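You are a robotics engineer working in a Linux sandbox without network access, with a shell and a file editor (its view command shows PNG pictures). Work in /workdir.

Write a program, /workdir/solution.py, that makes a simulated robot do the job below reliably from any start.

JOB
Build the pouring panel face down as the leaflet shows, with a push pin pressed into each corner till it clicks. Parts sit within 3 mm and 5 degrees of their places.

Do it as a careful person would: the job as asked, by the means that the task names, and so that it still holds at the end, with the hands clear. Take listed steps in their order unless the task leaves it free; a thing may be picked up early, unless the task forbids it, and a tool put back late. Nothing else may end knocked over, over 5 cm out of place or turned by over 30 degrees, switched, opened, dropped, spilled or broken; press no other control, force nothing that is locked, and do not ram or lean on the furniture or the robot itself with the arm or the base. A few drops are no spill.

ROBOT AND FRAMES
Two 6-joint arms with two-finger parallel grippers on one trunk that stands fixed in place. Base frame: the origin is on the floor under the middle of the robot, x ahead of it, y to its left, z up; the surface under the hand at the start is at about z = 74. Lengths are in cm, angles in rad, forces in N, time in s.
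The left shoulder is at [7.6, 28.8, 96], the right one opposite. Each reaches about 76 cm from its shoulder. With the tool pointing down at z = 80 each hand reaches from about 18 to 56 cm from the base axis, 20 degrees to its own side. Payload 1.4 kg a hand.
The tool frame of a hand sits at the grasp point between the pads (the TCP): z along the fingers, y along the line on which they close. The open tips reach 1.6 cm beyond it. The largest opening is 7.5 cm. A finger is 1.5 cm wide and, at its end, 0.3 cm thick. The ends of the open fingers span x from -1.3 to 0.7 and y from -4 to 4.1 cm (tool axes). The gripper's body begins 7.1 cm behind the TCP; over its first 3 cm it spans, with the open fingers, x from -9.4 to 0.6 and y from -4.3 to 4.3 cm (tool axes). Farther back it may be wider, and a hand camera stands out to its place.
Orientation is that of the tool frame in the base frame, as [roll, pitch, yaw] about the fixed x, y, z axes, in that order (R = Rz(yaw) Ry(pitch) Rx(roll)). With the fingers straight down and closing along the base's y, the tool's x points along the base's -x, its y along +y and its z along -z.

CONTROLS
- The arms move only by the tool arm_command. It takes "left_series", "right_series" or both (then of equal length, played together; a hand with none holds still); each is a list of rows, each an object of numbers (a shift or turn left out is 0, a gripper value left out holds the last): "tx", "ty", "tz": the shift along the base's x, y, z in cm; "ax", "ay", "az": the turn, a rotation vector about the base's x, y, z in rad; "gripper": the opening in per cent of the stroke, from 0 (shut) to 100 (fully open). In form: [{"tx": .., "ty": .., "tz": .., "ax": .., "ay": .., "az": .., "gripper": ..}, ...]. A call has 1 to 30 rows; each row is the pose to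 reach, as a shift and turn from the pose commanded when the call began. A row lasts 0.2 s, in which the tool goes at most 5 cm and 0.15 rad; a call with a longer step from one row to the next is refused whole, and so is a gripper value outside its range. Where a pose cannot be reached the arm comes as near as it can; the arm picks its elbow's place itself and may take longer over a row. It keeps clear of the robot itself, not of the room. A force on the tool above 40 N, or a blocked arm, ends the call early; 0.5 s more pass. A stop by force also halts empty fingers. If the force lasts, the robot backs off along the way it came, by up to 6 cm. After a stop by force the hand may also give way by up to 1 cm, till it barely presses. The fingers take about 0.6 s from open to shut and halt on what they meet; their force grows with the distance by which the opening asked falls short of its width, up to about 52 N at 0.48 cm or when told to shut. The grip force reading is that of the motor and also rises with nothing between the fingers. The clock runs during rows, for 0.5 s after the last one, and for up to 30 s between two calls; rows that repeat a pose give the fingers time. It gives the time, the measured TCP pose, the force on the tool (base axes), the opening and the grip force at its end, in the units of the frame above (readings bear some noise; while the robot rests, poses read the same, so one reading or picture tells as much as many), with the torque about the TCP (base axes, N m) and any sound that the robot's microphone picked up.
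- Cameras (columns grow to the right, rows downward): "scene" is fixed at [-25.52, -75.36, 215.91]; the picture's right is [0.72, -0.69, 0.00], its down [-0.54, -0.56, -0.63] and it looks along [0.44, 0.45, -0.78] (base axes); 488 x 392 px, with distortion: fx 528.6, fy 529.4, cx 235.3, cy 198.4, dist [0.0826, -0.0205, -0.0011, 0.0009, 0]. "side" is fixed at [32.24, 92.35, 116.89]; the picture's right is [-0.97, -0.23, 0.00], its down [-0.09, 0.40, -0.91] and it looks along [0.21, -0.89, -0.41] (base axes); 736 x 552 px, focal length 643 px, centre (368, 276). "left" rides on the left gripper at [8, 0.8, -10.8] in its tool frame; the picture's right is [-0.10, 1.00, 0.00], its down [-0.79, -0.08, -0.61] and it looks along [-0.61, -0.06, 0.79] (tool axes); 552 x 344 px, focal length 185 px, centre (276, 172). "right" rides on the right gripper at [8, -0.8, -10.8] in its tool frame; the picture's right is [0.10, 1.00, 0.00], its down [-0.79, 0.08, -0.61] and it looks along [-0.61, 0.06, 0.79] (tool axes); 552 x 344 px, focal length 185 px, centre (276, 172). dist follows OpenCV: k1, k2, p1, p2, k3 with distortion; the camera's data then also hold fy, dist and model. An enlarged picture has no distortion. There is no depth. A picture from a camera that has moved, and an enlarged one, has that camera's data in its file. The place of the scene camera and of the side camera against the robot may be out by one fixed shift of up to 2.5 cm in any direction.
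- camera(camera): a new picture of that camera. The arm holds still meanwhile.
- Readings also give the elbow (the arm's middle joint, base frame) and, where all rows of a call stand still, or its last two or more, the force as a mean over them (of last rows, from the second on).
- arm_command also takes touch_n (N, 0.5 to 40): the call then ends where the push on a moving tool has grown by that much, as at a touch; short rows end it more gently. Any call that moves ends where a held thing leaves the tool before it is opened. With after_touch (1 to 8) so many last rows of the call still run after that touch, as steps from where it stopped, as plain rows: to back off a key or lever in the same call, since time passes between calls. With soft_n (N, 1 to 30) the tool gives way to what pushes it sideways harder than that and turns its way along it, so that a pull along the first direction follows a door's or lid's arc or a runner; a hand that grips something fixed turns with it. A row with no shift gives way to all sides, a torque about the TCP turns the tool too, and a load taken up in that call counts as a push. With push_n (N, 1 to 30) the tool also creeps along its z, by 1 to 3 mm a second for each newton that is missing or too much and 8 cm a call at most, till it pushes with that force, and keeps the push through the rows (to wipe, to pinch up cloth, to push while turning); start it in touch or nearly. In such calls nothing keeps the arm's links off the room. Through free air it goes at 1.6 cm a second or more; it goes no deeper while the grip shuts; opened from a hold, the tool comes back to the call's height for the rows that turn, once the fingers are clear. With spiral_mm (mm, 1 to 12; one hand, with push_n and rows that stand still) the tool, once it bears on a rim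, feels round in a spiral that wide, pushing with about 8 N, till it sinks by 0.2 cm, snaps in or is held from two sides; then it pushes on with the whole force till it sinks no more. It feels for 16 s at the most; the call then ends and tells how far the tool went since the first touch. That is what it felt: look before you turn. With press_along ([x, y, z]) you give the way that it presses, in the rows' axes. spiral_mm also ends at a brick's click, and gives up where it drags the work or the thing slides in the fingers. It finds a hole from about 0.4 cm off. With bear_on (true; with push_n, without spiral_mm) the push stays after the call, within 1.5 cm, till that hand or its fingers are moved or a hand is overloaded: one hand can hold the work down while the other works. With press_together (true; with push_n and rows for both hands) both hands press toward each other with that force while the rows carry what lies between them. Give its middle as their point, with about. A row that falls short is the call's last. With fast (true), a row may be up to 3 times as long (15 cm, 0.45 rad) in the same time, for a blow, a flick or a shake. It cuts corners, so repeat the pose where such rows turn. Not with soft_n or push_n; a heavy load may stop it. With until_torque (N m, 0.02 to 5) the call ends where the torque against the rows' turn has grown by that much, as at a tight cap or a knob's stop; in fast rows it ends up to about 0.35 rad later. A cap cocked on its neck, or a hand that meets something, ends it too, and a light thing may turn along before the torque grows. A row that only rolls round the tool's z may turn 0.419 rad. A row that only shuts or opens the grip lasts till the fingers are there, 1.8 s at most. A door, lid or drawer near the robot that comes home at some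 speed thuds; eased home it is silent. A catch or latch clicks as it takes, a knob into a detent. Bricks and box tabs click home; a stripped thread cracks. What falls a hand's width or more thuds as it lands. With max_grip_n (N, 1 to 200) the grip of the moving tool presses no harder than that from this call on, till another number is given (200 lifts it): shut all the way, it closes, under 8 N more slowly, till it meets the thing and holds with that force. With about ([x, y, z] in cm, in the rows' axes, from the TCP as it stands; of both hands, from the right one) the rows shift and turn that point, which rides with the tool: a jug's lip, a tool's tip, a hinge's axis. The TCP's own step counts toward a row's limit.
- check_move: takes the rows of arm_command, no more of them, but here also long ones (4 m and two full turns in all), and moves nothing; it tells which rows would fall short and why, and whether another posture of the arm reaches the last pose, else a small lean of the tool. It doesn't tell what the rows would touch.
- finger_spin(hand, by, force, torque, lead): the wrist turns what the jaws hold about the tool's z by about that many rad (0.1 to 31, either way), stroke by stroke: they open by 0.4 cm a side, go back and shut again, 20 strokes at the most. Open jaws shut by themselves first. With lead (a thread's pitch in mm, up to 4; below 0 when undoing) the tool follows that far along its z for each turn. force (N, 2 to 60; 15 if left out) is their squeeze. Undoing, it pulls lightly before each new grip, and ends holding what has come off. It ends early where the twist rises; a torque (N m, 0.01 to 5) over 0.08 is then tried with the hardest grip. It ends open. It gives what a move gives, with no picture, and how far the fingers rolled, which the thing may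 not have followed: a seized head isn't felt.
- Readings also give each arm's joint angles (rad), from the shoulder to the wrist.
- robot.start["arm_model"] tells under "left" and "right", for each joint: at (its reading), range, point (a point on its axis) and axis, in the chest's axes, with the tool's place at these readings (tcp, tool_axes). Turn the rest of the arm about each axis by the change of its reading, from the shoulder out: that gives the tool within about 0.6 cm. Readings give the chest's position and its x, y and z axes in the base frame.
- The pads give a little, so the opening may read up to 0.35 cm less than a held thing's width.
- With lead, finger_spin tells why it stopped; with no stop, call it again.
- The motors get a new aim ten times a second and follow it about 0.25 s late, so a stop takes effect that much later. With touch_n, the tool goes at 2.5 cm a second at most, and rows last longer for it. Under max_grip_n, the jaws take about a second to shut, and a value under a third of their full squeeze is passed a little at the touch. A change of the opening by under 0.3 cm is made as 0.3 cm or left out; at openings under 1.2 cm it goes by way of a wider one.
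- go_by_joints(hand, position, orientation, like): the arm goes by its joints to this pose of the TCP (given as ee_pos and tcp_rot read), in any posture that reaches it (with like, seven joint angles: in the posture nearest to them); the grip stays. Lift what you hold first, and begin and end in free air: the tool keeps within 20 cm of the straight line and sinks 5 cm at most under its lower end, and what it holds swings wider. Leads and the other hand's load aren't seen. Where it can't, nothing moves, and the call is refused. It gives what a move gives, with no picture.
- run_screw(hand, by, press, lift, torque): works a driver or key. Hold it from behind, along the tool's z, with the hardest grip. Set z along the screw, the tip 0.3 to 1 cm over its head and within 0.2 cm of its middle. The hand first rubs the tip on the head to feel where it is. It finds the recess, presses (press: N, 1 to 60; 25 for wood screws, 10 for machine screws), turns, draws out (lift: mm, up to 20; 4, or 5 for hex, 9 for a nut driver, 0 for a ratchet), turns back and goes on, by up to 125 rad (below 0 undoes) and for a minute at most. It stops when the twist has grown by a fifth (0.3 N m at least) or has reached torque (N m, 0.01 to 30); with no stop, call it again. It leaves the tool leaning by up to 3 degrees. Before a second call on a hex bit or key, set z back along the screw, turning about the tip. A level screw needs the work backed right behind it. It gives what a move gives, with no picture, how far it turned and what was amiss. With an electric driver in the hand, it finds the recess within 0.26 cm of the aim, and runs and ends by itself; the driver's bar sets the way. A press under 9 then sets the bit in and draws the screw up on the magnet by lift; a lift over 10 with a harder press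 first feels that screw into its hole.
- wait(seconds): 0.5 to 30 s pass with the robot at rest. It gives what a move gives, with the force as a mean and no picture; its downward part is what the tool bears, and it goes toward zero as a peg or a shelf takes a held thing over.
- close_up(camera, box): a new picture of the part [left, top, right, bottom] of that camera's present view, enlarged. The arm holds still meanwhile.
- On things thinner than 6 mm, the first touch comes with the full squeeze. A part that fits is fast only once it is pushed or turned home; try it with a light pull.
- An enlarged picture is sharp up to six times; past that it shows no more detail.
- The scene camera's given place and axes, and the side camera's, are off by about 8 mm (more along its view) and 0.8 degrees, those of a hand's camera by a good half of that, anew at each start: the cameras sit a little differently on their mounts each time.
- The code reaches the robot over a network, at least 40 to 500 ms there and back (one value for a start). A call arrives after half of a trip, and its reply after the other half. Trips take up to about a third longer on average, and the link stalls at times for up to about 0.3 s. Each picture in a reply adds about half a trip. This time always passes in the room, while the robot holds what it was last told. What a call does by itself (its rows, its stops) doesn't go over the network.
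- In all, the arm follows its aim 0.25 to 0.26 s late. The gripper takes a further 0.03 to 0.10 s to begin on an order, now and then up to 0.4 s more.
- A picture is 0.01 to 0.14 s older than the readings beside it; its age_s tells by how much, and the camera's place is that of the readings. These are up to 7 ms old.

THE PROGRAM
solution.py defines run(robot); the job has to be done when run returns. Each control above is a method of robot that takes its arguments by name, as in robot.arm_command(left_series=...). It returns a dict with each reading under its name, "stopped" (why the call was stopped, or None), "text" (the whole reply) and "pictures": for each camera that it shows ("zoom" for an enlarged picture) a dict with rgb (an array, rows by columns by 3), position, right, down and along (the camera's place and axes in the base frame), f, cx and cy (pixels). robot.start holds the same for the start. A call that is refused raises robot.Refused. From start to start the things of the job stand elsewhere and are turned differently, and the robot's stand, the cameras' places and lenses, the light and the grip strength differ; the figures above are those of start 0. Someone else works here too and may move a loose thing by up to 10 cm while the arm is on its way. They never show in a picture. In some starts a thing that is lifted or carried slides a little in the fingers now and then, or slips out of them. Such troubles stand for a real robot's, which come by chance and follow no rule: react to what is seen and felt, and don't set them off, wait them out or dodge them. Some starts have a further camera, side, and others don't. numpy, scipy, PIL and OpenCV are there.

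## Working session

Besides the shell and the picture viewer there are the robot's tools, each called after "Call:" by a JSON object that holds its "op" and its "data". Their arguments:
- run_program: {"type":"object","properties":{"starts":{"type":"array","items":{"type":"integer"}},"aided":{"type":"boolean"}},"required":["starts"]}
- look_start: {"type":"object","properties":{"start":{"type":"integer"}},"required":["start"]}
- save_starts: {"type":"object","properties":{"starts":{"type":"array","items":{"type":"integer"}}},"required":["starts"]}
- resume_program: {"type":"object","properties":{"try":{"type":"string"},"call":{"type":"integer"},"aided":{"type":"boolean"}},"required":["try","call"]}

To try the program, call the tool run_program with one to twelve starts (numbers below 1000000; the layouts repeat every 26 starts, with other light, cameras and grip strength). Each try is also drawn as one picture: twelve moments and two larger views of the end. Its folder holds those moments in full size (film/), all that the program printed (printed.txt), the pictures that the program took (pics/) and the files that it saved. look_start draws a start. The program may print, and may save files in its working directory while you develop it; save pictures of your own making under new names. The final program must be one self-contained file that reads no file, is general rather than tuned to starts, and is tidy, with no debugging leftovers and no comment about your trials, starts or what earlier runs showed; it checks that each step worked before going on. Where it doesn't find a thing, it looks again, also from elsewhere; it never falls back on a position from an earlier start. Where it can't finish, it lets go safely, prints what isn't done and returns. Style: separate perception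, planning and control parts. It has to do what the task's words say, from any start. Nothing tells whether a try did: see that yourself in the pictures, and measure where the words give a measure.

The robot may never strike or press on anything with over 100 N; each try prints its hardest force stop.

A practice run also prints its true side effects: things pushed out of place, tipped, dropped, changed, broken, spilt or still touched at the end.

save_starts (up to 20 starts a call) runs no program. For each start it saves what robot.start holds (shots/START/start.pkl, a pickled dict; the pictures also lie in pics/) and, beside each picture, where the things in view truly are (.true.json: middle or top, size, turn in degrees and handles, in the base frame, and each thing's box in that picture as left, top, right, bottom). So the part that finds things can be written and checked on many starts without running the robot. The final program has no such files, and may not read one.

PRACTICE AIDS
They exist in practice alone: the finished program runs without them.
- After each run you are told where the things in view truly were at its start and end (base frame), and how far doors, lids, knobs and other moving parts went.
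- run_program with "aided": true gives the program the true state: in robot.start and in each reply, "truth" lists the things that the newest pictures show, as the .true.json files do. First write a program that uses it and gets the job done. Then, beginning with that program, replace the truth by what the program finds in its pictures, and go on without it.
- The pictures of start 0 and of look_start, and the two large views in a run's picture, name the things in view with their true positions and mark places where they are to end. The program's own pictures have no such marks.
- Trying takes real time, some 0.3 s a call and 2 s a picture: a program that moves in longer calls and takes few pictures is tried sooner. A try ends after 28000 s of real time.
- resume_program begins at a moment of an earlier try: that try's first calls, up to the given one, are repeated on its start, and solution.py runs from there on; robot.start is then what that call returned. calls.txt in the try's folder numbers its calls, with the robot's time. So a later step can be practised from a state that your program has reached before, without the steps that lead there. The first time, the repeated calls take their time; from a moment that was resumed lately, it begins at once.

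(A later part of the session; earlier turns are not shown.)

View /workdir/tmp/p1.png

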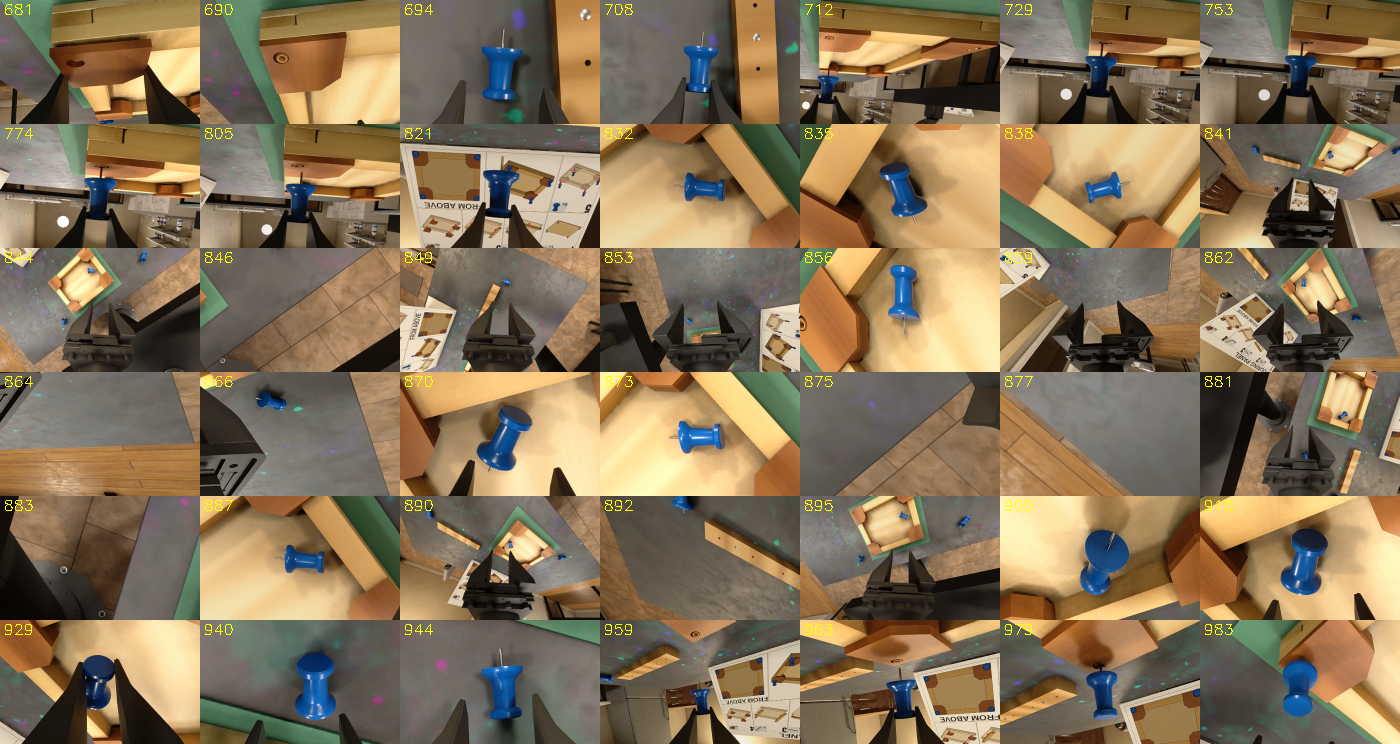

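View /workdir/tmp/p2.png

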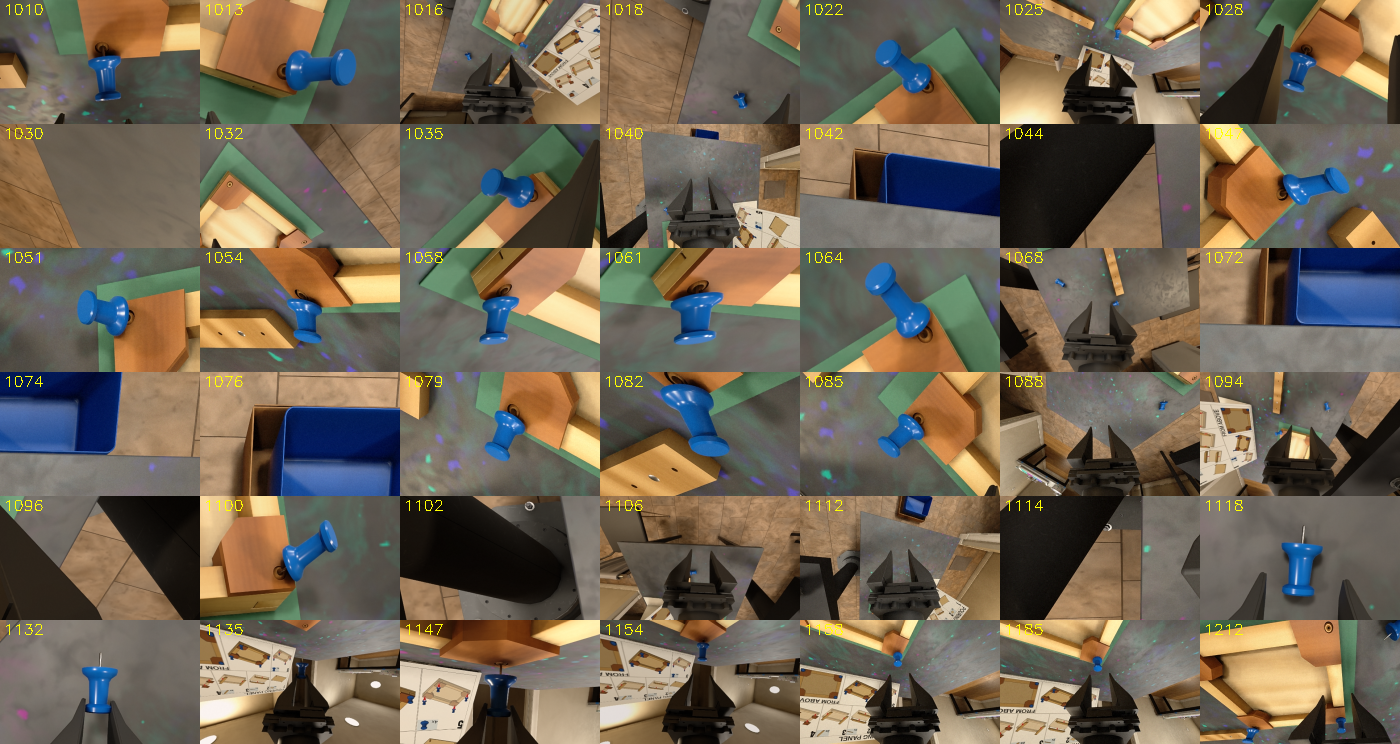

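View /workdir/tmp/p3.png

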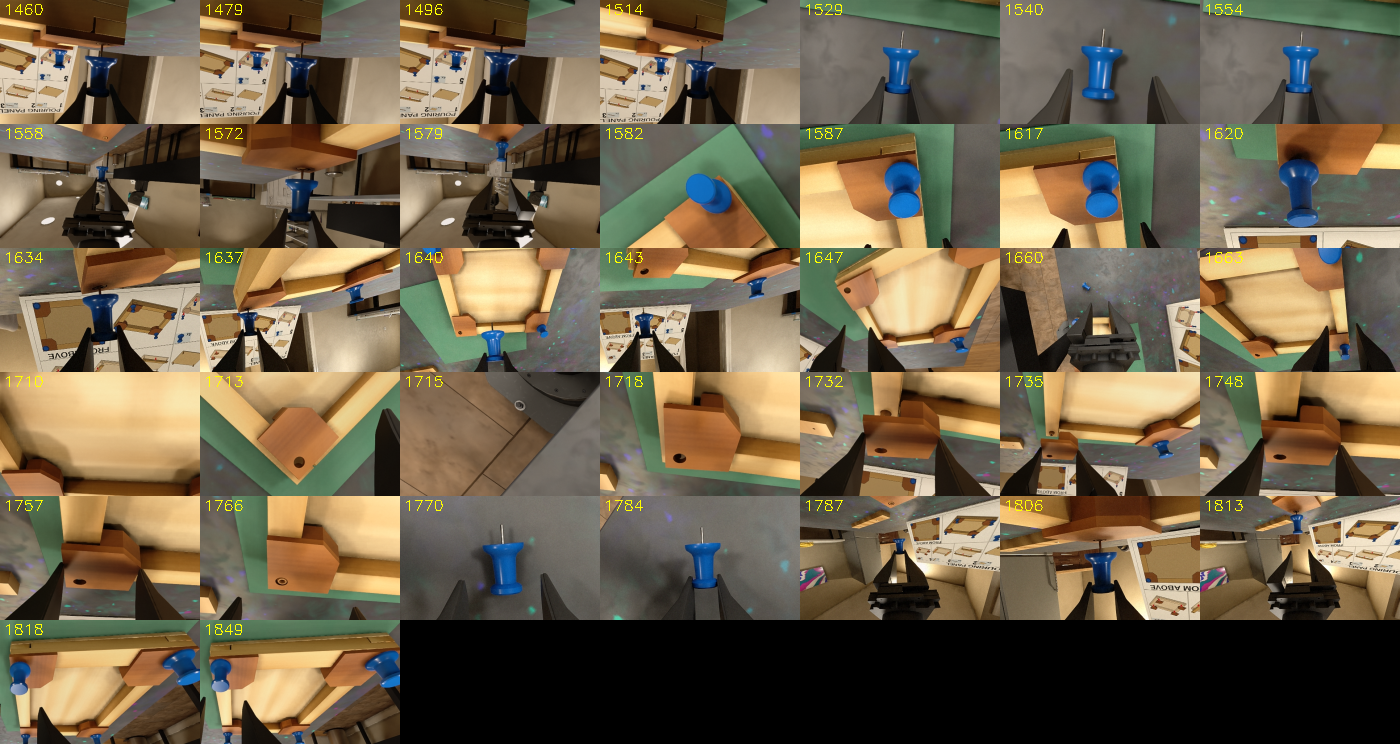

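```bash
cd /workdir && wc -l src/*.py solution.py && cmp solution.py tmp/final_v13.py && echo same && ls; ls runs 2>/dev/null | tail -15
```

```text
   136 src/a_base.py
   411 src/b_shapes.py
   298 src/c_fit.py
   296 src/d_find.py
   162 src/e_kinematics.py
   547 src/f_plan.py
   201 src/g_control.py
   192 src/h_survey.py
   401 src/i_skills.py
   190 src/j_job.py
  2799 solution.py
  5633 total
same
dev
lay.py
pics
runs
shots
solution.py
src
start0
tmp
070_start279
070_start303
071_start252
071_start254
071_start255
071_start256
071_start257
071_start258
071_start259
071_start260
071_start261
071_start262
071_start263
071_start264
replay
```

```bash
cd /workdir && cat src/g_control.py
```

```text
# ================================================================== control

class Hand:
    """Moves one arm and its fingers, and takes pictures with its camera."""

    ROW_KEYS = ('tx', 'ty', 'tz', 'ax', 'ay', 'az')
    TIPS = np.array([(0.1, -1, FINGER_TIP), (0.1, 1, FINGER_TIP)])
    TOUCH = 3.2         # an upward force that the joints' friction does not account for
    LAG_LIMIT = 11.3    # with its aim farther off than this, the arm counts as blocked

    def __init__(self, robot, name):
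        self.robot, self.name = robot, name
        self.arm = Arm(name, robot.start)
        self.q = self.aim = self.goal = self.arm.solve(read_pose(robot.start, name))
        self.play = 0.0
        self.gain = 1.0
        self.load = self.gripped = None     # the part in the fingers, and its pose there when it last moved
        self.grasp = None                   # how that part was meant to be taken
        self.heard = ''
        self.stopped = False
        self.note(robot.start)
        picture = robot.start['pictures'][name]
        self.lens = dict(picture, rgb=np.zeros_like(picture['rgb']))

    def listen(self, reply):
        self.heard += str(reply.get('heard') or '')
        return reply

    def note(self, reply):
        q = self.arm.solve(read_pose(reply, self.name), least_bend=0.0)
        self.play = float(np.clip(self.play + (q[0] - self.q[0]) / self.arm.errors[PLAY], -1, 1))
        self.q, self.reply = q, self.listen(reply)
        self.gap = reply[self.name + '_finger_gap']
        self.pose = self.arm.tool(q, self.play)

    def send(self, aims, gap=None, **options):
        """Plays one row for each set of joint angles."""
        for begin in range(0, len(aims), 30):
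            chunk = np.array(aims[begin:begin + 30])
            steps = step_between(self.arm.frames(self.aim)[-1], self.arm.frames(chunk)[-1])
            rows = [dict(zip(self.ROW_KEYS, map(float, step))) for step in steps]
            if gap is not None:
                rows[0]['gripper'] = float(np.clip(100 * gap / FULL_GAP, 0, 100))
            self.note(self.robot.arm_command(**{self.name + '_series': rows}, **options))
            self.aim = chunk[-1]
            if self.reply['stopped'] or 'out of reach' in self.reply['text']:
                self.aim, self.goal, self.stopped = self.q, self.q, True
                raise Trouble(f'the {self.name} arm was stopped: {self.reply["stopped"] or "out of reach"}')

    def follow(self, path, pace=1.0, rest=2, keep_trim=False, **options):
        """Runs along joint angles, easing in and out. The trim is what the aim needs beyond the goal."""
        trim = (self.aim - self.goal) * keep_trim
        corners = np.vstack([self.aim, np.array(path) + trim])
        fine = np.vstack([np.linspace(a, b, 12, endpoint=False) for a, b in zip(corners, corners[1:])] + [corners[-1]])
        poses = self.arm.frames(fine)[-1]
        steps = step_between(poses[:-1], poses[1:])
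        turns = np.maximum(norm(steps[:, 3:]), np.abs(np.diff(fine, axis=0)).max(1))
        effort = np.maximum(norm(steps[:, :3]) / 4, turns / 0.12)
        done = np.r_[0, np.cumsum(effort / pace + 1e-9)]
        count = int(done[-1]) + 1 + 2 * (done[-1] > 1.5)
        speed = np.minimum(np.minimum(np.arange(count), np.arange(count)[::-1]) + 1, 3)
        times = np.r_[np.cumsum(speed) / speed.sum(), np.ones(rest)] * done[-1]
        self.goal = np.array(path[-1])
        self.send(np.array([np.interp(times, done, joint) for joint in fine.T]).T, **options)

    def travel(self, path, **options):
        """Follows a path through free air, and makes sure that it has got there."""
        for _ in range(3):
            self.follow(path, **options)
            if np.abs(self.q - self.goal).max() < 0.035:
                return
            self.aim, path = self.q, path[-1:]
        raise Trouble(f'the {self.name} arm does not get where it should')

    def slide(self, pose, pace=0.4, keep_trim=True, **options):
        """Takes the tool straight to a pose."""
        start = self.arm.tool(self.goal)
        step = step_between(start, pose)
        count = int(max(norm(step[:3]), norm(step[3:]) * 10)) + 1
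        poses = np.array([nudged(start, step * (k + 1) / count) for k in range(count)])
        self.follow(self.arm.bounded(self.arm.motors_for(poses)), pace, keep_trim=keep_trim, **options)

    def miss(self, pose, points):
        """Where points of the tool frame are, less where they would be at pose."""
        return carry(self.pose, points) - carry(pose, points)

    def edge_to(self, pose):
        """A short move that also makes up for some of what the joints' friction has held back."""
        error = self.goal - self.q
        error[0] += self.play * self.arm.errors[PLAY]
        old, self.goal = self.goal, self.arm.bounded(self.arm.motors_for(pose))
        self.send([self.aim + self.goal - old + np.clip(0.6 * error, -0.015, 0.015)] * 2)

    def settle(self, pose, points=TIPS, within=0.08, tries=12, way=-UP, depth=0.2):
        """Edges toward a pose till the points are that near their places, across the way down and in depth."""
        for _ in range(tries):
            miss = self.miss(pose, points)
            if norm(miss + miss[:, 2:] * way).max() < within and np.abs(miss[:, 2]).max() < depth:
                break
            self.edge_to(pose)

    def plunge(self, turn, pose, points):
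        """Lowers points to their height at pose by one joint, while friction keeps the other joints still."""
        depth = self.miss(pose, points)[:, 2].mean()
        self.goal = self.goal + depth * turn
        for _ in range(int(depth / 0.3) + 4):
            self.send([self.aim + 0.3 * turn])
            if self.miss(pose, points)[:, 2].mean() < 0.05:
                break

    def creep(self, pose, points=TIPS):
        """Goes down to a pose in short steps, till something holds the points up; tells how much too high they end."""
        start = self.arm.tool(self.goal)
        way = step_between(start, pose)
        count, done = int(norm(way[:3]) / 0.33) + 1, 1
        for _ in range(count + 6):
            goal = nudged(start, way * done / count)
            self.edge_to(goal)
            behind = self.miss(goal, points)[:, 2].max() > 0.5
            done += not behind
            if done > count or (behind and self.reply[self.name + '_force'][2] > self.TOUCH):
                break
        return self.miss(pose, points)[:, 2].max()

    def push_down(self, pose, point, most):
        """Presses a point of the tool down with a growing force, till it snaps; tells whether it did.

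        Far from the shoulder the arm gives way too much for a plumb push, so there it also pushes a little outward.
        """
        q = self.arm.motors_for(pose)
        outward = unit((pose[:3, 3] - self.arm.root) * (1, 1, 0))
        self.heard = ''
        for force in np.linspace(0, most, int(most / 4) + 1)[1:]:
            lags = (self.arm.lag_for(q, force * (slant * outward - UP), point) for slant in np.linspace(0, 0.35, 15))
            lag = next((lag for lag in lags if norm(lag @ self.arm.slope(q, point)) < self.LAG_LIMIT), None)
            if lag is None:
                break
            self.follow([q + lag], pace=0.3, rest=3)
            DEBUG('log', f'   push {force:.0f} {self.miss(pose, point).round(2)} {self.reply[self.name + "_force"]}')
            if 'snap' in self.heard or self.miss(pose, point)[2] < -1.8:
                break
        self.follow([q], pace=0.4)
        return 'snap' in self.heard

    def relax(self, force=0.0):
        """Stops pressing on whatever is touched, but for that force downward."""
        self.follow([self.q + self.arm.lag_for(self.q, -force * UP, np.zeros(3))], pace=0.3)

    def withdraw(self, by=HOVER):
        """Goes straight up with a load or shut fingers, and along the pads with open ones."""
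        self.goal = self.q
        self.slide((raised if self.load or self.gap < 1 else backed)(self.pose, by), pace=0.5, keep_trim=False)

    def resync(self):
        """After a stop the robot's aim is not known exactly, so it is set anew, in free air."""
        pose = self.arm.frames(self.q)[-1]
        self.aim = self.goal = self.q
        self.note(self.robot.go_by_joints(
            hand=self.name, position=pose[:3, 3].tolist(), like=np.insert(self.q, 2, 0).tolist(),
            orientation=Rotation.from_matrix(pose[:3, :3]).as_euler('xyz').tolist()))
        self.stopped = False

    def grip(self, gap):
        self.send([self.aim] * 4, gap=gap)

    def hold(self, part, grasp):
        self.load, self.grasp = part, grasp
        part.ride_on(self)
        self.gripped = part.local

    def plan_to_lay_down(self):
        """Notes that the part is not to be mounted as it is held."""
        self.grasp = self.grasp._replace(final=False)

    def release(self, gap):
        part, self.load = self.load, None
        part.ride_on(None)
        self.grip(gap)

    def camera(self):
        mount = self.arm.mount()
        return Camera(self.pose @ mount, [(hand_shape(round(self.gap + 0.1, 1), self.arm.side), inverse(mount))])

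    def in_view(self, camera):
        return camera.bodies() + [self.load] * (self.load is not None)

    def look(self, points=None, camera=None, margin=1.0):
        """A picture; with points, enlarged to the part of the view that holds them and a margin."""
        camera = camera or self.camera()
        if points is None:
            return View(self.listen(self.robot.camera(camera=self.name))['pictures'][self.name], camera, self.gain)
        whole = View(self.lens, camera)
        pixels, depth = whole.project(np.atleast_2d(points))
        pixels = np.clip(pixels, 0, whole.size)
        low, high = pixels.min(0), pixels.max(0)
        share = np.clip(((high - low + 2 * margin * whole.focal / max(depth.min(), 8)) / whole.size).max(), 1 / 6, 1)
        corner = np.clip((low + high - share * whole.size) / 2, 0, (1 - share) * whole.size)
        box = [int(v) for v in (*corner, *(corner + share * whole.size))]
        return View(self.listen(self.robot.close_up(camera=self.name, box=box))['pictures']['zoom'], camera, self.gain)
```

```bash
cd /workdir && cat src/i_skills.py src/j_job.py
```

```text
# Heights above its seat: at which a part meets its dowel, below which it is on it, and at which it comes to rest.
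Heights = collections.namedtuple('Heights', 'entry on rest')
HEIGHTS = {LONG_BAR: Heights(DOWEL_HEIGHT, 1.2, 0.0), SHORT_BAR: Heights(DOWEL_HEIGHT - BAR_HEIGHT / 2, 0.8, 0.0),
           BLOCK: Heights(BLOCK_PLATE, 0.35, 0.0), PIN: Heights(NEEDLE, 1.0, 0.85)}
PANEL_DOUBT = spread(0.3, 0.012, 0.15, 0.004)


def mating_points(shape):
    """The points of a part that have to meet the dowels."""
    if shape is PIN:
        return np.array([[0, 0, -NEEDLE]])
    return np.array([middle for middle, *_ in shape.rings[1::2]])


def misfit(part, panel, seat):
    """How far a part's mating points are from their places, in the panel's frame."""
    points = mating_points(part.shape)
    return carry(inverse(panel.pose) @ part.pose, points) - carry(seat, points)


class Inspector:
    """Looks at the work through the hand that does it; each check raises Trouble where things are amiss."""

    def __init__(self, robot):
        self.robot, self.scene = robot, robot.scene

    def lose(self, part):
        self.scene.forget(part)
        raise Trouble(f'a {part.shape.name} is not where it was')

    def doubt(self, part):
        """A part that is not seen on its seat gets a second look before it counts as lost."""
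        if part is self.scene.doubted:
            self.lose(part)
        self.scene.doubted = part
        raise Trouble(f'a {part.shape.name} is not to be seen on its seat')

    def check_panel(self, fit, *ignored):
        if fit.support(*(thing for thing in self.scene.assembly() if thing not in ignored))[0] < 0.42:
            self.scene.panel_lost = True
            raise Trouble('the panel is not where it was')

    def check_assembly(self, fit):
        """The uppermost parts may have been knocked off again, or may hang on top of a dowel."""
        DEBUG('audit', self.scene, fit)
        uppermost = next(filter(None, map(self.scene.mounted, (BLOCK, SHORT_BAR, LONG_BAR))), [])
        amiss = [part for part in uppermost if fit.misses(part, 0.36 if part.shape is BLOCK else 0.45)]
        self.check_panel(fit, *amiss[:1])
        for part in amiss:
            self.doubt(part)

    def measure_panel(self, hand, doubt, slack):
        scene = self.scene
        view = hand.look(scene.panel.corners())
        fit = align([view], scene.things, {scene.panel: doubt}, slack, scene.assembly())
        DEBUG('view', view, scene.assembly(), scene.things, f'panel {fit.support()[0]:.2f}')
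        DEBUG('log', f'  panel {fit.support()[0]:.2f} at {scene.panel.pose[:3, 3]} {np.degrees(yaw_of(scene.panel.pose)):.1f}')
        self.check_panel(fit)

    def confirm(self, hand, part, afresh=False):
        """Measures a lying part anew; afresh, it is also tried turned."""
        turns = {PIN: (0, 180), BLOCK: (0, 90, 180, 270)}.get(part.shape, (0,)) if afresh else (0,)
        around = (-16, -8, 0, 8, 16) if part.shape is PIN and afresh else (0,)
        groups = [[Body(part.shape, swung(part.pose, part.middle, (turn + more) * DEG)) for more in around]
                  for turn in turns]
        view = hand.look(part.corners(), margin=1.5)
        body, score = best_match(view, self.scene.without(part), groups, 1.2)
        DEBUG('log', f'  confirm {score:.2f} moved {step_between(part.pose, body.pose).round(2)}')
        if score < LIKELY - 0.1:
            self.lose(part)
        part.pose = body.pose

    def fit_load(self, hand, views, free, guesses=()):
        """Fits the held part as it was gripped, as otherwise guessed, and as if it had slid; keeps the best fit."""
        part, pads = hand.load, hand.pose @ make_pose(at=UP)
        fitted = [part] + self.scene.assembly() * bool(free)
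        firm = (0.12, 0.12, 0.1), (0.006, 0.001, 0.015)
        if part.shape is PIN:
            firm = ((0.15, 0.15, 0.15), (0.1, 0.05, 0.1)) if guesses else ((0.08, 0.08, 0.08), (0.04, 0.03, 0.04))
        slid = (0.6, 0.15, 0.6), (0.04, 0.25, 0.04)
        before, results = {thing: thing.pose for thing in free}, []
        for local, doubt in [(local, firm) for local in (hand.gripped, *guesses)] + [(hand.gripped, slid)]:
            part.local = local
            for thing, pose in before.items():
                thing.pose = pose
            fit = align(views, self.scene.things, free | {part: spread_in(pads, *doubt, part.pose)},
                        2.0 if doubt is slid else 0.8, fitted)
            deeper = (part.middle - carry(hand.pose @ local, part.shape.middle)) @ views[0].camera.pose[:3, 2]
            score = fit.support(part)[0] - (0.1 + 0.15 * abs(deeper) * (part.shape is PIN)) * (doubt is slid)
            results.append((score, doubt, fit, [thing.pose for thing in fit.things]))
        _, doubt, fit, poses = max(results, key=lambda result: result[0])
        for thing, pose in zip(fit.things, poses):
            thing.pose = pose
        DEBUG('view', views[0], fitted, self.scene.things, f'load {fit.support(part)[0]:.2f} {fit.support()[0]:.2f}')
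        DEBUG('log', f'  load {"/".join(f"{r[2].support(part)[0]:.2f}" for r in results)} all {fit.support()[0]:.2f} gap {hand.gap} slip {step_between(hand.gripped, part.local).round(2)} ' + ''.join(f'panel {step_between(p, t.pose)[:3].round(2)}' for t, p in before.items()))
        if free:
            self.check_assembly(fit)
        if fit.support(part)[0] < 0.35:
            part.local = hand.gripped
            hand.plan_to_lay_down()
            raise Trouble(f'the {part.shape.name} is not to be seen in the fingers')
        if guesses or doubt is slid:
            hand.gripped = part.local

    def check_load(self, hand, guesses=()):
        self.fit_load(hand, [hand.look(hand.load.corners(), margin=2.0)], {}, guesses)

    def seat_views(self, hand, part, seat, wide=True):
        """A close picture of a part and its nearer dowel and, for a bar or if wide, one of the whole panel."""
        panel, marks = self.scene.panel, mating_points(part.shape)
        mark = marks[norm(carry(part.pose, marks) - hand.camera().pose[:3, 3]).argmin()]
        small = part.shape in (PIN, BLOCK)
        near = carry(part.pose, mark), carry(panel.pose @ seat, mark), part.corners() if small else hand.pose[:3, 3]
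        view = hand.look(np.vstack(near), margin=2.0)
        return [view, hand.look(panel.corners(), view.camera)] if wide or not small else [view]

    def inspect(self, hand, part, seat, height):
        """Checks that a part sits at about that height above its seat, and measures it; else finds how it lies."""
        panel, things = self.scene.panel, self.scene.things
        part.ride_on(panel)
        part.local = raised(seat, height)
        views = self.seat_views(hand, part, seat)
        seated = lying(0.1, 0.01)
        if part.shape is PIN:
            seated = spread_in(part.pose @ make_pose(at=-NEEDLE * UP), (0.04, 0.04, 0.3), (0.08, 0.08, 0.01), part.pose)
        for doubt, slack in ((seated, 0.8), (spread(0.3, 0.1, 0.6), 2.0)):
            part.local = raised(seat, height)
            fit = align(views, things, {panel: PANEL_DOUBT, part: doubt}, slack, self.scene.assembly())
            off = misfit(part, panel, seat)
            DEBUG('view', views[0], self.scene.assembly(), things, f'inspect {fit.support(part)[0]:.2f} {fit.support()[0]:.2f}')
            DEBUG('log', f'  inspect {fit.support(part)[0]:.2f} all {fit.support()[0]:.2f} off {off.round(2).tolist()} tilt {part.local[:2, 2].round(2)}')
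            if fit.support(part)[0] > 0.5:
                break
        else:
            part.local = raised(seat, height)
            self.check_panel(fit, part)
            self.doubt(part)
        DEBUG('audit', self.scene, fit)
        aside, above = (0.5, NEEDLE + 0.3) if part.shape is PIN else (0.25, 0.3)
        if norm(off[:, :2]).max() > aside or off[:, 2].max() > above:
            part.ride_on(None)
            raise Trouble(f'a {part.shape.name} does not sit right')
        part.local = raised(seat, height)
        return off[:, 2].max()

    def review(self, part):
        """Looks at a part on its seat again, from close by and from elsewhere."""
        merits = {hand: lookouts.close_sight(part) for hand, lookouts in self.robot.lookouts.items()}
        hand = max(merits, key=lambda hand: merits[hand].max())
        self.robot.visit(hand, merits[hand])
        self.inspect(hand, part, part.local, 0.0)


class Seating:
    """Brings the part in a hand down onto its dowels. Heights and shifts aside count from the part's seat."""

    def __init__(self, inspector, hand, seat):
        self.inspector, self.hand, self.seat = inspector, hand, seat
        self.part, self.panel = hand.load, inspector.scene.panel
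        self.entry, self.on, self.rest = HEIGHTS[self.part.shape]

    def at(self, height, aside=0.0):
        """The tool pose that holds the part there, and the part's mating points in the tool frame."""
        pose = self.panel.pose @ shifted(self.seat, height * UP + aside)
        return pose @ inverse(self.part.local), carry(self.part.local, mating_points(self.part.shape))

    def misfit(self):
        return misfit(self.part, self.panel, self.seat)

    def sight(self, wide=False):
        views = self.inspector.seat_views(self.hand, self.part, self.seat, wide)
        self.inspector.fit_load(self.hand, views, {self.panel: PANEL_DOUBT})
        DEBUG('log', f'  seen {self.misfit().round(2).tolist()}')

    def line_up(self, height, aside):
        self.hand.slide(self.at(height, aside)[0])
        self.hand.settle(*self.at(height, aside), within=0.2, tries=3, depth=0.25)
        self.sight()

    def bears_a_push(self):
        """A pin in its dowel bears a push, and then stands by itself; one beside the dowel sinks right down."""
        for force in SETTING_FORCES:
            self.hand.relax(force)
        DEBUG('log', f'  set {self.misfit().round(2).tolist()}')
        return self.misfit()[0, 2] > 0.35

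    def goes_on(self, aside):
        """Lowers the part further, if its dowels have let it pass; tells whether it is then seen to be on them."""
        for leeway in (0.0, 0.03, 0.06):
            if self.misfit()[:, 2].min() > self.entry + 0.03:
                return False
            self.hand.creep(*self.at(self.rest - 0.2, aside))
            DEBUG('log', f'  down {self.misfit().round(2).tolist()}')
            self.sight()
            off = self.misfit()
            beside = norm(off[:, :2]).max()
            if off[:, 2].max() < self.on + leeway * (beside < 0.15):
                return beside < 0.25 and self.bears_a_push() if self.part.shape is PIN else beside < 0.6
            if beside > 0.25:
                break
        return False

    def plunge_on(self):
        """A bar or a pin is lined up by eye and let down, a little elsewhere each time; tells whether it went on."""
        hand, ready, drift = self.hand, self.entry + 0.7, np.zeros(3)
        for attempt in range(5):
            aside = 0.1 * rot_z(2.4 * attempt)[0] * (attempt > 1) - drift
            self.line_up(ready, aside)
            turn, way = hand.arm.steepest(*self.at(self.entry))
            lead = (0.3 * UP + 0.3 * way) @ self.panel.pose[:3, :3]
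            hand.creep(*self.at(self.entry + 0.3, aside - lead))
            hand.settle(*self.at(self.entry + 0.3, aside - lead), way=way)
            DEBUG('log', f'  entry {(self.misfit() + lead).round(2).tolist()} joint {np.abs(turn).argmax()} way {way.round(2)} aside {aside.round(2)}')
            hand.plunge(turn, *self.at(self.entry - 0.3))
            DEBUG('log', f'  plunged {self.misfit().round(2).tolist()}')
            if self.goes_on(aside):
                return True
            off = self.misfit()
            drift = np.clip(drift + 0.5 * off.mean(0) * (1, 1, 0), -0.2, 0.2)
            hand.withdraw(max(ready - off[:, 2].min(), 0.4))
        return False

    def slip_in(self):
        """A block's foot is let down inside its corner and drawn against both bars, which guide it onto the dowel.

        Tells whether the foot got in. A finger may come to rest on a bar, so the block need not go all the way down.
        """
        hand, ready, outward = self.hand, self.entry + 0.4, np.sign(self.seat[:3, 3]) * (1, 1, 0)
        for inset in (0.3, 0.5, 0.7):
            self.line_up(BLOCK_HEIGHT, -inset * outward)
            for aside in (-inset * outward, -0.1 * outward):
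                hand.creep(*self.at(ready, aside))
            self.line_up(ready, -0.1 * outward)
            DEBUG('log', f'  entry {self.misfit().round(2).tolist()} tips {(self.misfit()[0, 2] + self.panel.pose[2, 3] + BAR_HEIGHT - carry(hand.pose, [(x, 0, FINGER_TIP) for x in (0.73, -0.45)])[:, 2].min()):.2f} out {outward}')
            if self.misfit()[0, 2] < ready + 0.35:
                break
            hand.withdraw(1.0)
        else:
            return False
        for height, tries in ((self.entry + 0.25, 7), (0.2, 4), (0.1, 4)):
            hand.settle(*self.at(height, 0.2 * outward), within=0.12, tries=tries)
            DEBUG('log', f'  down {self.misfit().round(2).tolist()} {hand.reply[hand.name + "_force"]}')
            self.sight()
            if self.misfit()[0, 2] < self.on:
                break
        return True


class Worker:
    """The things that a hand can do with a part; each raises Trouble where it doesn't come off."""

    def __init__(self, robot):
        self.robot, self.scene = robot, robot.scene
        self.inspector = Inspector(robot)

    def hover(self, hand, tool, gap=None):
        self.robot.use(hand)
        self.robot.go(hand, hand.arm.motors_for(backed(tool, HOVER)), gap)

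    def close_on(self, move, take):
        """Goes down to a pose from just above it, and grips there."""
        hand, name = move.hand, move.part.shape.name
        hand.slide(backed(take, 2.2))
        hand.settle(backed(take, 2.2), within=0.25, depth=0.4)
        if hand.creep(take) > 0.6:
            raise Trouble(f'the fingers do not get down to the {name}')
        hand.settle(take, within=0.15, tries=5, depth=0.12)
        hand.grip(0)
        DEBUG('log', f'  grip {hand.gap} of {move.grasp.width:.1f} miss {hand.miss(take, hand.TIPS)[0].round(2)} z {take[:3, 2].round(2)} y {take[:3, 1].round(2)}')
        if not -0.7 < hand.gap - move.grasp.width < 0.5:
            hand.grip(move.grasp.opening)
            raise Trouble(f'the fingers have not got the {name}')

    def draw_panel(self, move):
        """Takes hold of a bar on the panel, and by it slides the panel to a new pose."""
        hand, panel = move.hand, self.scene.panel
        grip = inverse(panel.pose) @ move.take
        self.hover(hand, move.take, move.grasp.opening)
        self.inspector.measure_panel(hand, PANEL_DOUBT, 1.5)
        self.close_on(move, panel.pose @ grip)
        before = hand.pose
        hand.creep(move.put @ grip)
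        hand.settle(move.put @ grip, within=0.5, tries=8, depth=1.0)
        hand.relax()
        moved = hand.pose @ inverse(before) @ panel.pose
        panel.pose = flat_pose(*moved[:2, 3], PANEL_Z, yaw_of(moved))
        hand.grip(move.grasp.opening)
        hand.withdraw()
        self.inspector.measure_panel(hand, spread(0.7, 0.04, 0.15, 0.004), 2.5)

    def pick(self, move):
        hand, part = move.hand, move.part
        grasp = inverse(part.pose) @ move.take
        self.hover(hand, move.take, move.grasp.opening)
        self.inspector.confirm(hand, part, afresh=True)
        change = step_between(move.take, part.pose @ grasp)
        if norm(change[:3]) > 1.0 or norm(change[3:]) > 0.15:
            return
        hand.slide(backed(part.pose @ grasp, 2.6))
        self.inspector.confirm(hand, part)
        take = part.pose @ grasp
        self.close_on(move, take)
        squared = Body(part.shape, take @ inverse(move.grasp.pose))
        below = (part.middle - squared.middle) * UP
        across = (hand.miss(take, UP) - below) @ take[:3, 1] * take[:3, 1]
        as_lain = inverse(hand.pose) @ shifted(rolled(part.pose, squared.pose[:3, 1]), across)
        part.pose = shifted(squared.pose, below + across)
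        hand.hold(part, move.grasp)
        hand.withdraw()
        self.inspector.check_load(hand, [as_lain if part.shape is PIN else part.local])

    def rake(self, stroke):
        """Draws a part along with the free end of the bar in the hand; the part has to be found anew afterwards."""
        hand, bar = stroke.move.hand, stroke.move.part
        self.hover(hand, raised(stroke.start, 1.0) @ inverse(bar.local))
        self.inspector.check_load(hand)
        tool = stroke.start @ inverse(bar.local)
        ends = carry(bar.local, mating_points(bar.shape))
        end = ends[[norm(ends).argmax()]]
        hand.slide(raised(tool, 2.5))
        hand.creep(tool, end)
        DEBUG('stage', hand, stroke, 'touch')
        hand.creep(shifted(tool, stroke.shift), end)
        DEBUG('stage', hand, stroke, 'drawn')
        hand.slide(shifted(tool, stroke.shift - unit(stroke.shift) + 0.5 * UP))
        hand.withdraw()
        stroke.part.pose = shifted(stroke.part.pose, stroke.shift - RUN_UP * unit(stroke.shift))
        self.scene.forget(stroke.part)

    def lay_down(self, move):
        hand, part = move.hand, move.part
        self.hover(hand, move.put @ inverse(part.local))
        with contextlib.suppress(Trouble):
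            self.inspector.check_load(hand)
        tool = move.put @ inverse(part.local)
        hand.slide(backed(tool, 1.0))
        hand.creep(tool)
        hand.relax()
        hand.release(move.grasp.opening)
        hand.withdraw()
        part.pose = move.put
        if move.grasp.tilt is not None:
            self.scene.forget(part)
        elif part.shape is PIN:
            self.inspector.confirm(hand, part, afresh=True)

    def let_down(self, hand):
        """Lowers the load right where it is till it rests on something, and lets go; it has to be found anew."""
        part = hand.load
        hand.withdraw(0.5)
        hand.creep(raised(hand.pose, TABLE_Z - part.corners()[:, 2].min()))
        hand.relax()
        hand.release(hand.grasp.opening)
        self.scene.forget(part)
        hand.withdraw()

    def mount(self, move):
        hand, part = move.hand, move.part
        seating = Seating(self.inspector, hand, move.seat)
        self.hover(hand, seating.at(0)[0])
        seating.sight(wide=True)
        if not (seating.slip_in() if part.shape is BLOCK else seating.plunge_on()):
            hand.plan_to_lay_down()
            raise Trouble(f'the {part.shape.name} does not go on its dowel')
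        if part.shape is not PIN:
            hand.relax(2.0)
        hand.release(move.grasp.opening)
        hand.withdraw()
        self.inspector.inspect(hand, part, move.seat, seating.rest)

    def press(self, pin, hand, tool):
        """Takes a standing pin by its head from above and pushes it home; between pushes it is left to right itself."""
        panel, rest = self.scene.panel, HEIGHTS[PIN].rest
        seat = raised(pin.local, -rest)
        grasp = inverse(pin.pose) @ tool
        DEBUG('log', f'  {hand.name} q {hand.arm.motors_for(tool).round(2)} lean {np.degrees(angle_between(tool[:3, 2], -UP)):.0f}')
        self.hover(hand, tool, 4.0)
        self.inspector.inspect(hand, pin, seat, rest)
        home = panel.pose @ seat @ grasp
        hand.slide(raised(home, rest + 2.8))
        hand.settle(raised(home, rest + 2.8), within=0.2, depth=0.4)
        if hand.creep(raised(home, rest)) > 0.6:
            raise Trouble('the fingers do not get down to the pin')
        for attempt in range(5):
            aside = 0.15 * rot_z(2.1 * attempt)[0] * (attempt > 1)
            hand.settle(shifted(home, aside + UP * (0.6 if attempt else rest)), np.array([PRESS_POINT]))
            hand.grip(0)
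            DEBUG('log', f'  grip {hand.gap} {hand.miss(home, PRESS_POINT).round(2)}')
            if abs(hand.gap - PIN_WIDTH) > 0.4:
                hand.grip(4.0)
                raise Trouble('the fingers have not got the pin to press it')
            snapped = hand.push_down(shifted(home, aside), PRESS_POINT, PRESS_FORCE if attempt else 8.0)
            hand.grip(4.0)
            if snapped:
                break
        hand.withdraw()
        if self.inspector.inspect(hand, pin, seat, 0.0 if snapped else rest) > 0.2 and not snapped:
            raise Trouble('a pin does not click')
        pin.local = seat


# ====================================================================== job

class Job:
    """Works through the leaflet; each step is chosen by how things then stand."""

    STEPS = 150
    PATIENCE = 8    # steps that may fail in a row
    STROKES = 14
    GATHERINGS = 10
    DRAWS = 5

    def __init__(self, robot):
        self.refused = robot.Refused
        self.scene = Scene()
        self.robot = Robot(robot, self.scene)
        self.survey = Survey(self.robot)
        self.planner = Planner(self.scene, self.robot.hands)
        self.worker = Worker(self.robot)
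        self.strokes = self.gatherings = self.draws = 0

    def holder(self):
        return next((hand for hand in self.robot.hands if hand.load), None)

    def standing_pins(self):
        return [pin for pin in self.scene.mounted(PIN) if pin.local[2, 3] > DOWEL_HEIGHT + 0.1]

    def left_to_do(self):
        """How many parts of each kind are not yet in place, for the kinds that have any."""
        left = {shape: len(free_seats(self.scene, shape)) for shape in PARTS}
        left[PIN] += len(self.standing_pins())
        return {shape.name: count for shape, count in left.items() if count}

    def find_missing(self):
        """Looks for what has just gone missing, and for a missing part that is due."""
        scene = self.scene
        if scene.panel_lost:
            self.survey.find_panel_again(self.robot.out[-1])
        scene.panel.pose = flat_pose(*scene.panel.pose[:2, 3], PANEL_Z, yaw_of(scene.panel.pose))
        if scene.doubted in scene.assembly():
            self.worker.inspector.review(scene.doubted)
        scene.doubted = None
        for shape in filter(scene.missing, PARTS):
            if shape in scene.last_seen or (shape is scene.due() and not scene.loose(shape)):
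                self.survey.search([shape], scene.last_seen.pop(shape, None))

    def place_panel(self):
        """Draws the panel to where it can be worked on, if it lies elsewhere; tells whether it did."""
        goal = None if self.holder() or self.draws == self.DRAWS else self.planner.panel_goal()
        move = None if goal is None else self.planner.panel_move(goal)
        if move:
            DEBUG('log', f'pull {move.hand.name} from {self.scene.panel.pose[:2, 3]} to {goal[:2, 3]}')
            self.draws += 1
            with self.planner.attempt(move.hand, move.take):
                self.worker.draw_panel(move)
        return bool(move)

    def press_pin(self):
        """Presses a pin home, if one stands ready; tells whether it did."""
        pins = [] if self.holder() else self.standing_pins()
        if pins:
            DEBUG('log', 'press')
            hand, tool = self.planner.press_pose(pins[0], self.robot.out[-1])
            with self.planner.attempt(hand, tool):
                self.worker.press(pins[0], hand, tool)
        return bool(pins)

    def take(self, move):
        with self.planner.attempt(move.hand, move.take):
            self.worker.pick(move)

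    def last_rake(self):
        return sum(len(self.scene.loose(shape)) for shape in BARS) == 1

    def fetch(self):
        """While there is a bar to rake with, works on bringing in a part out of reach; tells whether it did."""
        holder = self.holder()
        if self.strokes == self.STROKES or self.scene.due() not in BARS or (holder and holder.load.shape not in BARS):
            return False
        stroke = cheapest_of(stroke for stroke in self.planner.strokes() if stroke.move.part.base is holder)
        if stroke and holder:
            DEBUG('log', f'fetch {stroke.part.shape.name} {stroke.part.middle.round(1)} by {stroke.shift.round(1)} cost {stroke.cost:.1f} bar x {stroke.start[:3, 0].round(2)} z {stroke.start[:3, 2].round(2)}')
            self.strokes += 1
            if self.last_rake() or holder.load.shape is not self.scene.due():
                holder.plan_to_lay_down()
            with self.planner.attempt(holder, stroke.start @ stroke.move.grasp.pose):
                self.worker.rake(stroke)
        elif stroke:
            DEBUG('log', f'pick rake {stroke.move.hand.name} {stroke.move.part.shape.name} for {stroke.part.middle.round()} cost {stroke.cost:.1f}')
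            self.take(stroke.move)
        return bool(stroke)

    def move_aside(self, parts):
        """The cheapest move that takes up one of these parts to lay it down where it can be taken again; or None."""
        return cheapest_of(self.planner.next_move([part], free_seats(self.scene, part.shape), direct=False)
                           for part in parts)

    def gather(self):
        """Takes up a part that is not due, to lay it elsewhere; tells whether it did.

        That is a part on the panel or, before the last rake is used up, one near the end of the arms' reach.
        """
        scene, planner = self.scene, self.planner
        parts = [part for part in scene.lying() if part.shape is not scene.due()
                 and (scene.on_panel(part) or (self.last_rake() and planner.distance(part.middle) > FAR))]
        if self.holder() or self.gatherings == self.GATHERINGS:
            return False
        move = self.move_aside(parts)
        if move:
            DEBUG('log', f'pick far {move.part.shape.name} {move.hand.name} cost {move.cost:.1f} from {move.part.middle.round()} to {move.put[:3, 3].round()}')
            self.gatherings += 1
            self.take(move)
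        return bool(move)

    def bring(self):
        """Takes the next step on a part's way to its seat; a panel that has to be drawn gets its handiest bar first."""
        scene, planner, holder = self.scene, self.planner, self.holder()
        shape = holder.load.shape if holder else scene.due()
        seats = free_seats(scene, shape)
        if len(scene.assembly()) == 1 and planner.panel_goal() is not None:
            seats = [min(seats, key=lambda seat: abs((scene.panel.pose @ seat)[0, 0, 3] - HANDY_X))]
        if holder:
            move = planner.next_move([holder.load], seats, shape is scene.due()) or planner.set_down(holder.load)
        else:
            parts = scene.loose(shape)
            in_the_way = (part for part in scene.lying() if part.shape is not shape and scene.beside(part, parts))
            move = (planner.next_move(list(filter(scene.on_panel, parts)), seats) or planner.next_move(parts, seats)
                    or self.move_aside(in_the_way))
        if move is None:
            if holder:
                return self.worker.let_down(holder)
            for part in scene.loose(shape) or scene.lying():
                scene.forget(part)
            raise Trouble(f'there is no way for a {shape.name}')
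        DEBUG('log', f'{"pick" if not holder else "lay" if move.seat is None else "mount"} {shape.name} {move.hand.name} cost {move.cost:.1f} from {move.part.middle.round()} to {move.put[:3, 3].round()} relay {move.seat is None} q {move.hand.arm.motors_for(move.put @ move.grasp.pose).round(2)}')
        if not holder:
            return self.take(move)
        with planner.attempt(holder, move.put @ move.grasp.pose):
            (self.worker.lay_down if move.seat is None else self.worker.mount)(move)

    def step(self):
        if not self.scene.surveyed():
            return self.survey.begin()
        self.find_missing()
        if not (self.press_pin() or self.place_panel() or self.fetch() or self.gather()):
            self.bring()

    def succeeds(self, action):
        """Does something, and takes the hands clear if it goes wrong; tells whether it went well."""
        troubles = Trouble, self.refused
        try:
            action()
            return True
        except troubles as trouble:
            DEBUG('log', f'TROUBLE {trouble}')
            print(f'Setback: {trouble}.')
        with contextlib.suppress(*troubles):
            self.robot.recover()
        return False

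    def build(self):
        failures = 0
        for _ in range(self.STEPS):
            if not self.left_to_do() or failures == self.PATIENCE:
                break
            DEBUG('step', self)
            failures = 0 if self.succeeds(self.step) else failures + 1

    def lay_down(self):
        move = self.planner.set_down(self.holder().load)
        if move is None:
            raise Trouble(f'there is no place for the {self.holder().load.shape.name}')
        self.worker.lay_down(move)

    def leave(self):
        """Puts down what a hand still holds, and takes both hands away; tells whether they are clear."""
        for action in [self.lay_down] * 2 + [lambda: self.worker.let_down(self.holder())] * 2:
            if self.holder():
                self.succeeds(action)
        return any(self.succeeds(self.robot.park) for _ in range(3))


def run(robot):
    job = Job(robot)
    job.build()
    if not job.leave():
        print('Not done: the hands are not clear of the work.')
    for name, count in job.left_to_do().items():
        print(f'Not done: {count} x {name} not in place.')
```

```bash
cd /workdir && ls runs/071_start262 | head; sed -n 1205,1275p runs/071_start262/calls.txt | cut -c1-260; cat tmp/rd.py
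```

```text
calls.txt
film
film.png
pics
printed.txt
solution.py
1205 1997.4 s arm_command
1206 1998.6 s arm_command
1207 1999.7 s arm_command
1208 2000.8 s arm_command
1209 2003.1 s arm_command
1210 2004.8 s arm_command
1211 2007.1 s arm_command
1212 2007.3 s close_up
1213 2013.5 s arm_command
1214 2013.7 s close_up
1215 2016.1 s arm_command
1216 2016.4 s close_up
1217 2017.9 s arm_command
1218 2019.0 s arm_command
1219 2020.2 s arm_command
1220 2021.4 s arm_command
1221 2022.5 s arm_command
1222 2023.6 s arm_command
1223 2024.7 s arm_command
1224 2025.8 s arm_command
1225 2027.0 s arm_command
1226 2028.8 s arm_command
1227 2031.3 s arm_command
1228 2031.5 s close_up
1229 2038.6 s arm_command
1230 2039.8 s arm_command
1231 2040.0 s close_up
1232 2040.3 s close_up
1233 2043.0 s arm_command
1234 2044.1 s arm_command
1235 2045.2 s arm_command
1236 2046.4 s arm_command
1237 2046.6 s close_up
1238 2048.7 s arm_command
1239 2049.7 s go_by_joints
1240 2053.3 s arm_command
1241 2053.7 s close_up
1242 2054.0 s close_up
1243 2056.9 s arm_command
1244 2058.1 s arm_command
1245 2059.2 s arm_command
1246 2060.4 s arm_command
1247 2060.6 s close_up
1248 2062.1 s arm_command
1249 2063.7 s arm_command
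1250 2064.7 s go_by_joints
1251 2070.6 s arm_command
1252 2070.8 s close_up
1253 2071.2 s close_up
1254 2073.9 s arm_command
1255 2075.0 s arm_command
1256 2076.1 s arm_command
1257 2077.2 s arm_command
1258 2077.4 s close_up
1259 2079.0 s arm_command
1260 2080.7 s arm_command
1261 2081.6 s go_by_joints
1262 2086.5 s arm_command
1263 2086.7 s close_up
1264 2087.0 s close_up
1265 2089.9 s arm_command
1266 2091.0 s arm_command
1267 2092.2 s arm_command
1268 2093.3 s arm_command
1269 2093.5 s close_up
1270 2095.5 s arm_command
1271 2096.5 s go_by_joints
1272 2101.8 s arm_command
1273 2102.0 s close_up
1274 2102.3 s close_up
1275 2105.7 s arm_command
import pickle,sys
run,a,b,h=sys.argv[1],int(sys.argv[2]),int(sys.argv[3]),sys.argv[4]
f=open(f'/workdir/runs/{run}/replies.pkl','rb')
while True:
    try: n,k,o=pickle.load(f)
    except EOFError: break
    if a<=n<=b and 'clock' in o: print(n,o['clock'],o[h+'_ee_pos'],o[h+'_tcp_rot'],o[h+'_force'],o[h+'_finger_gap'],o[h+'_finger_force'],o.get('heard') or '')
```

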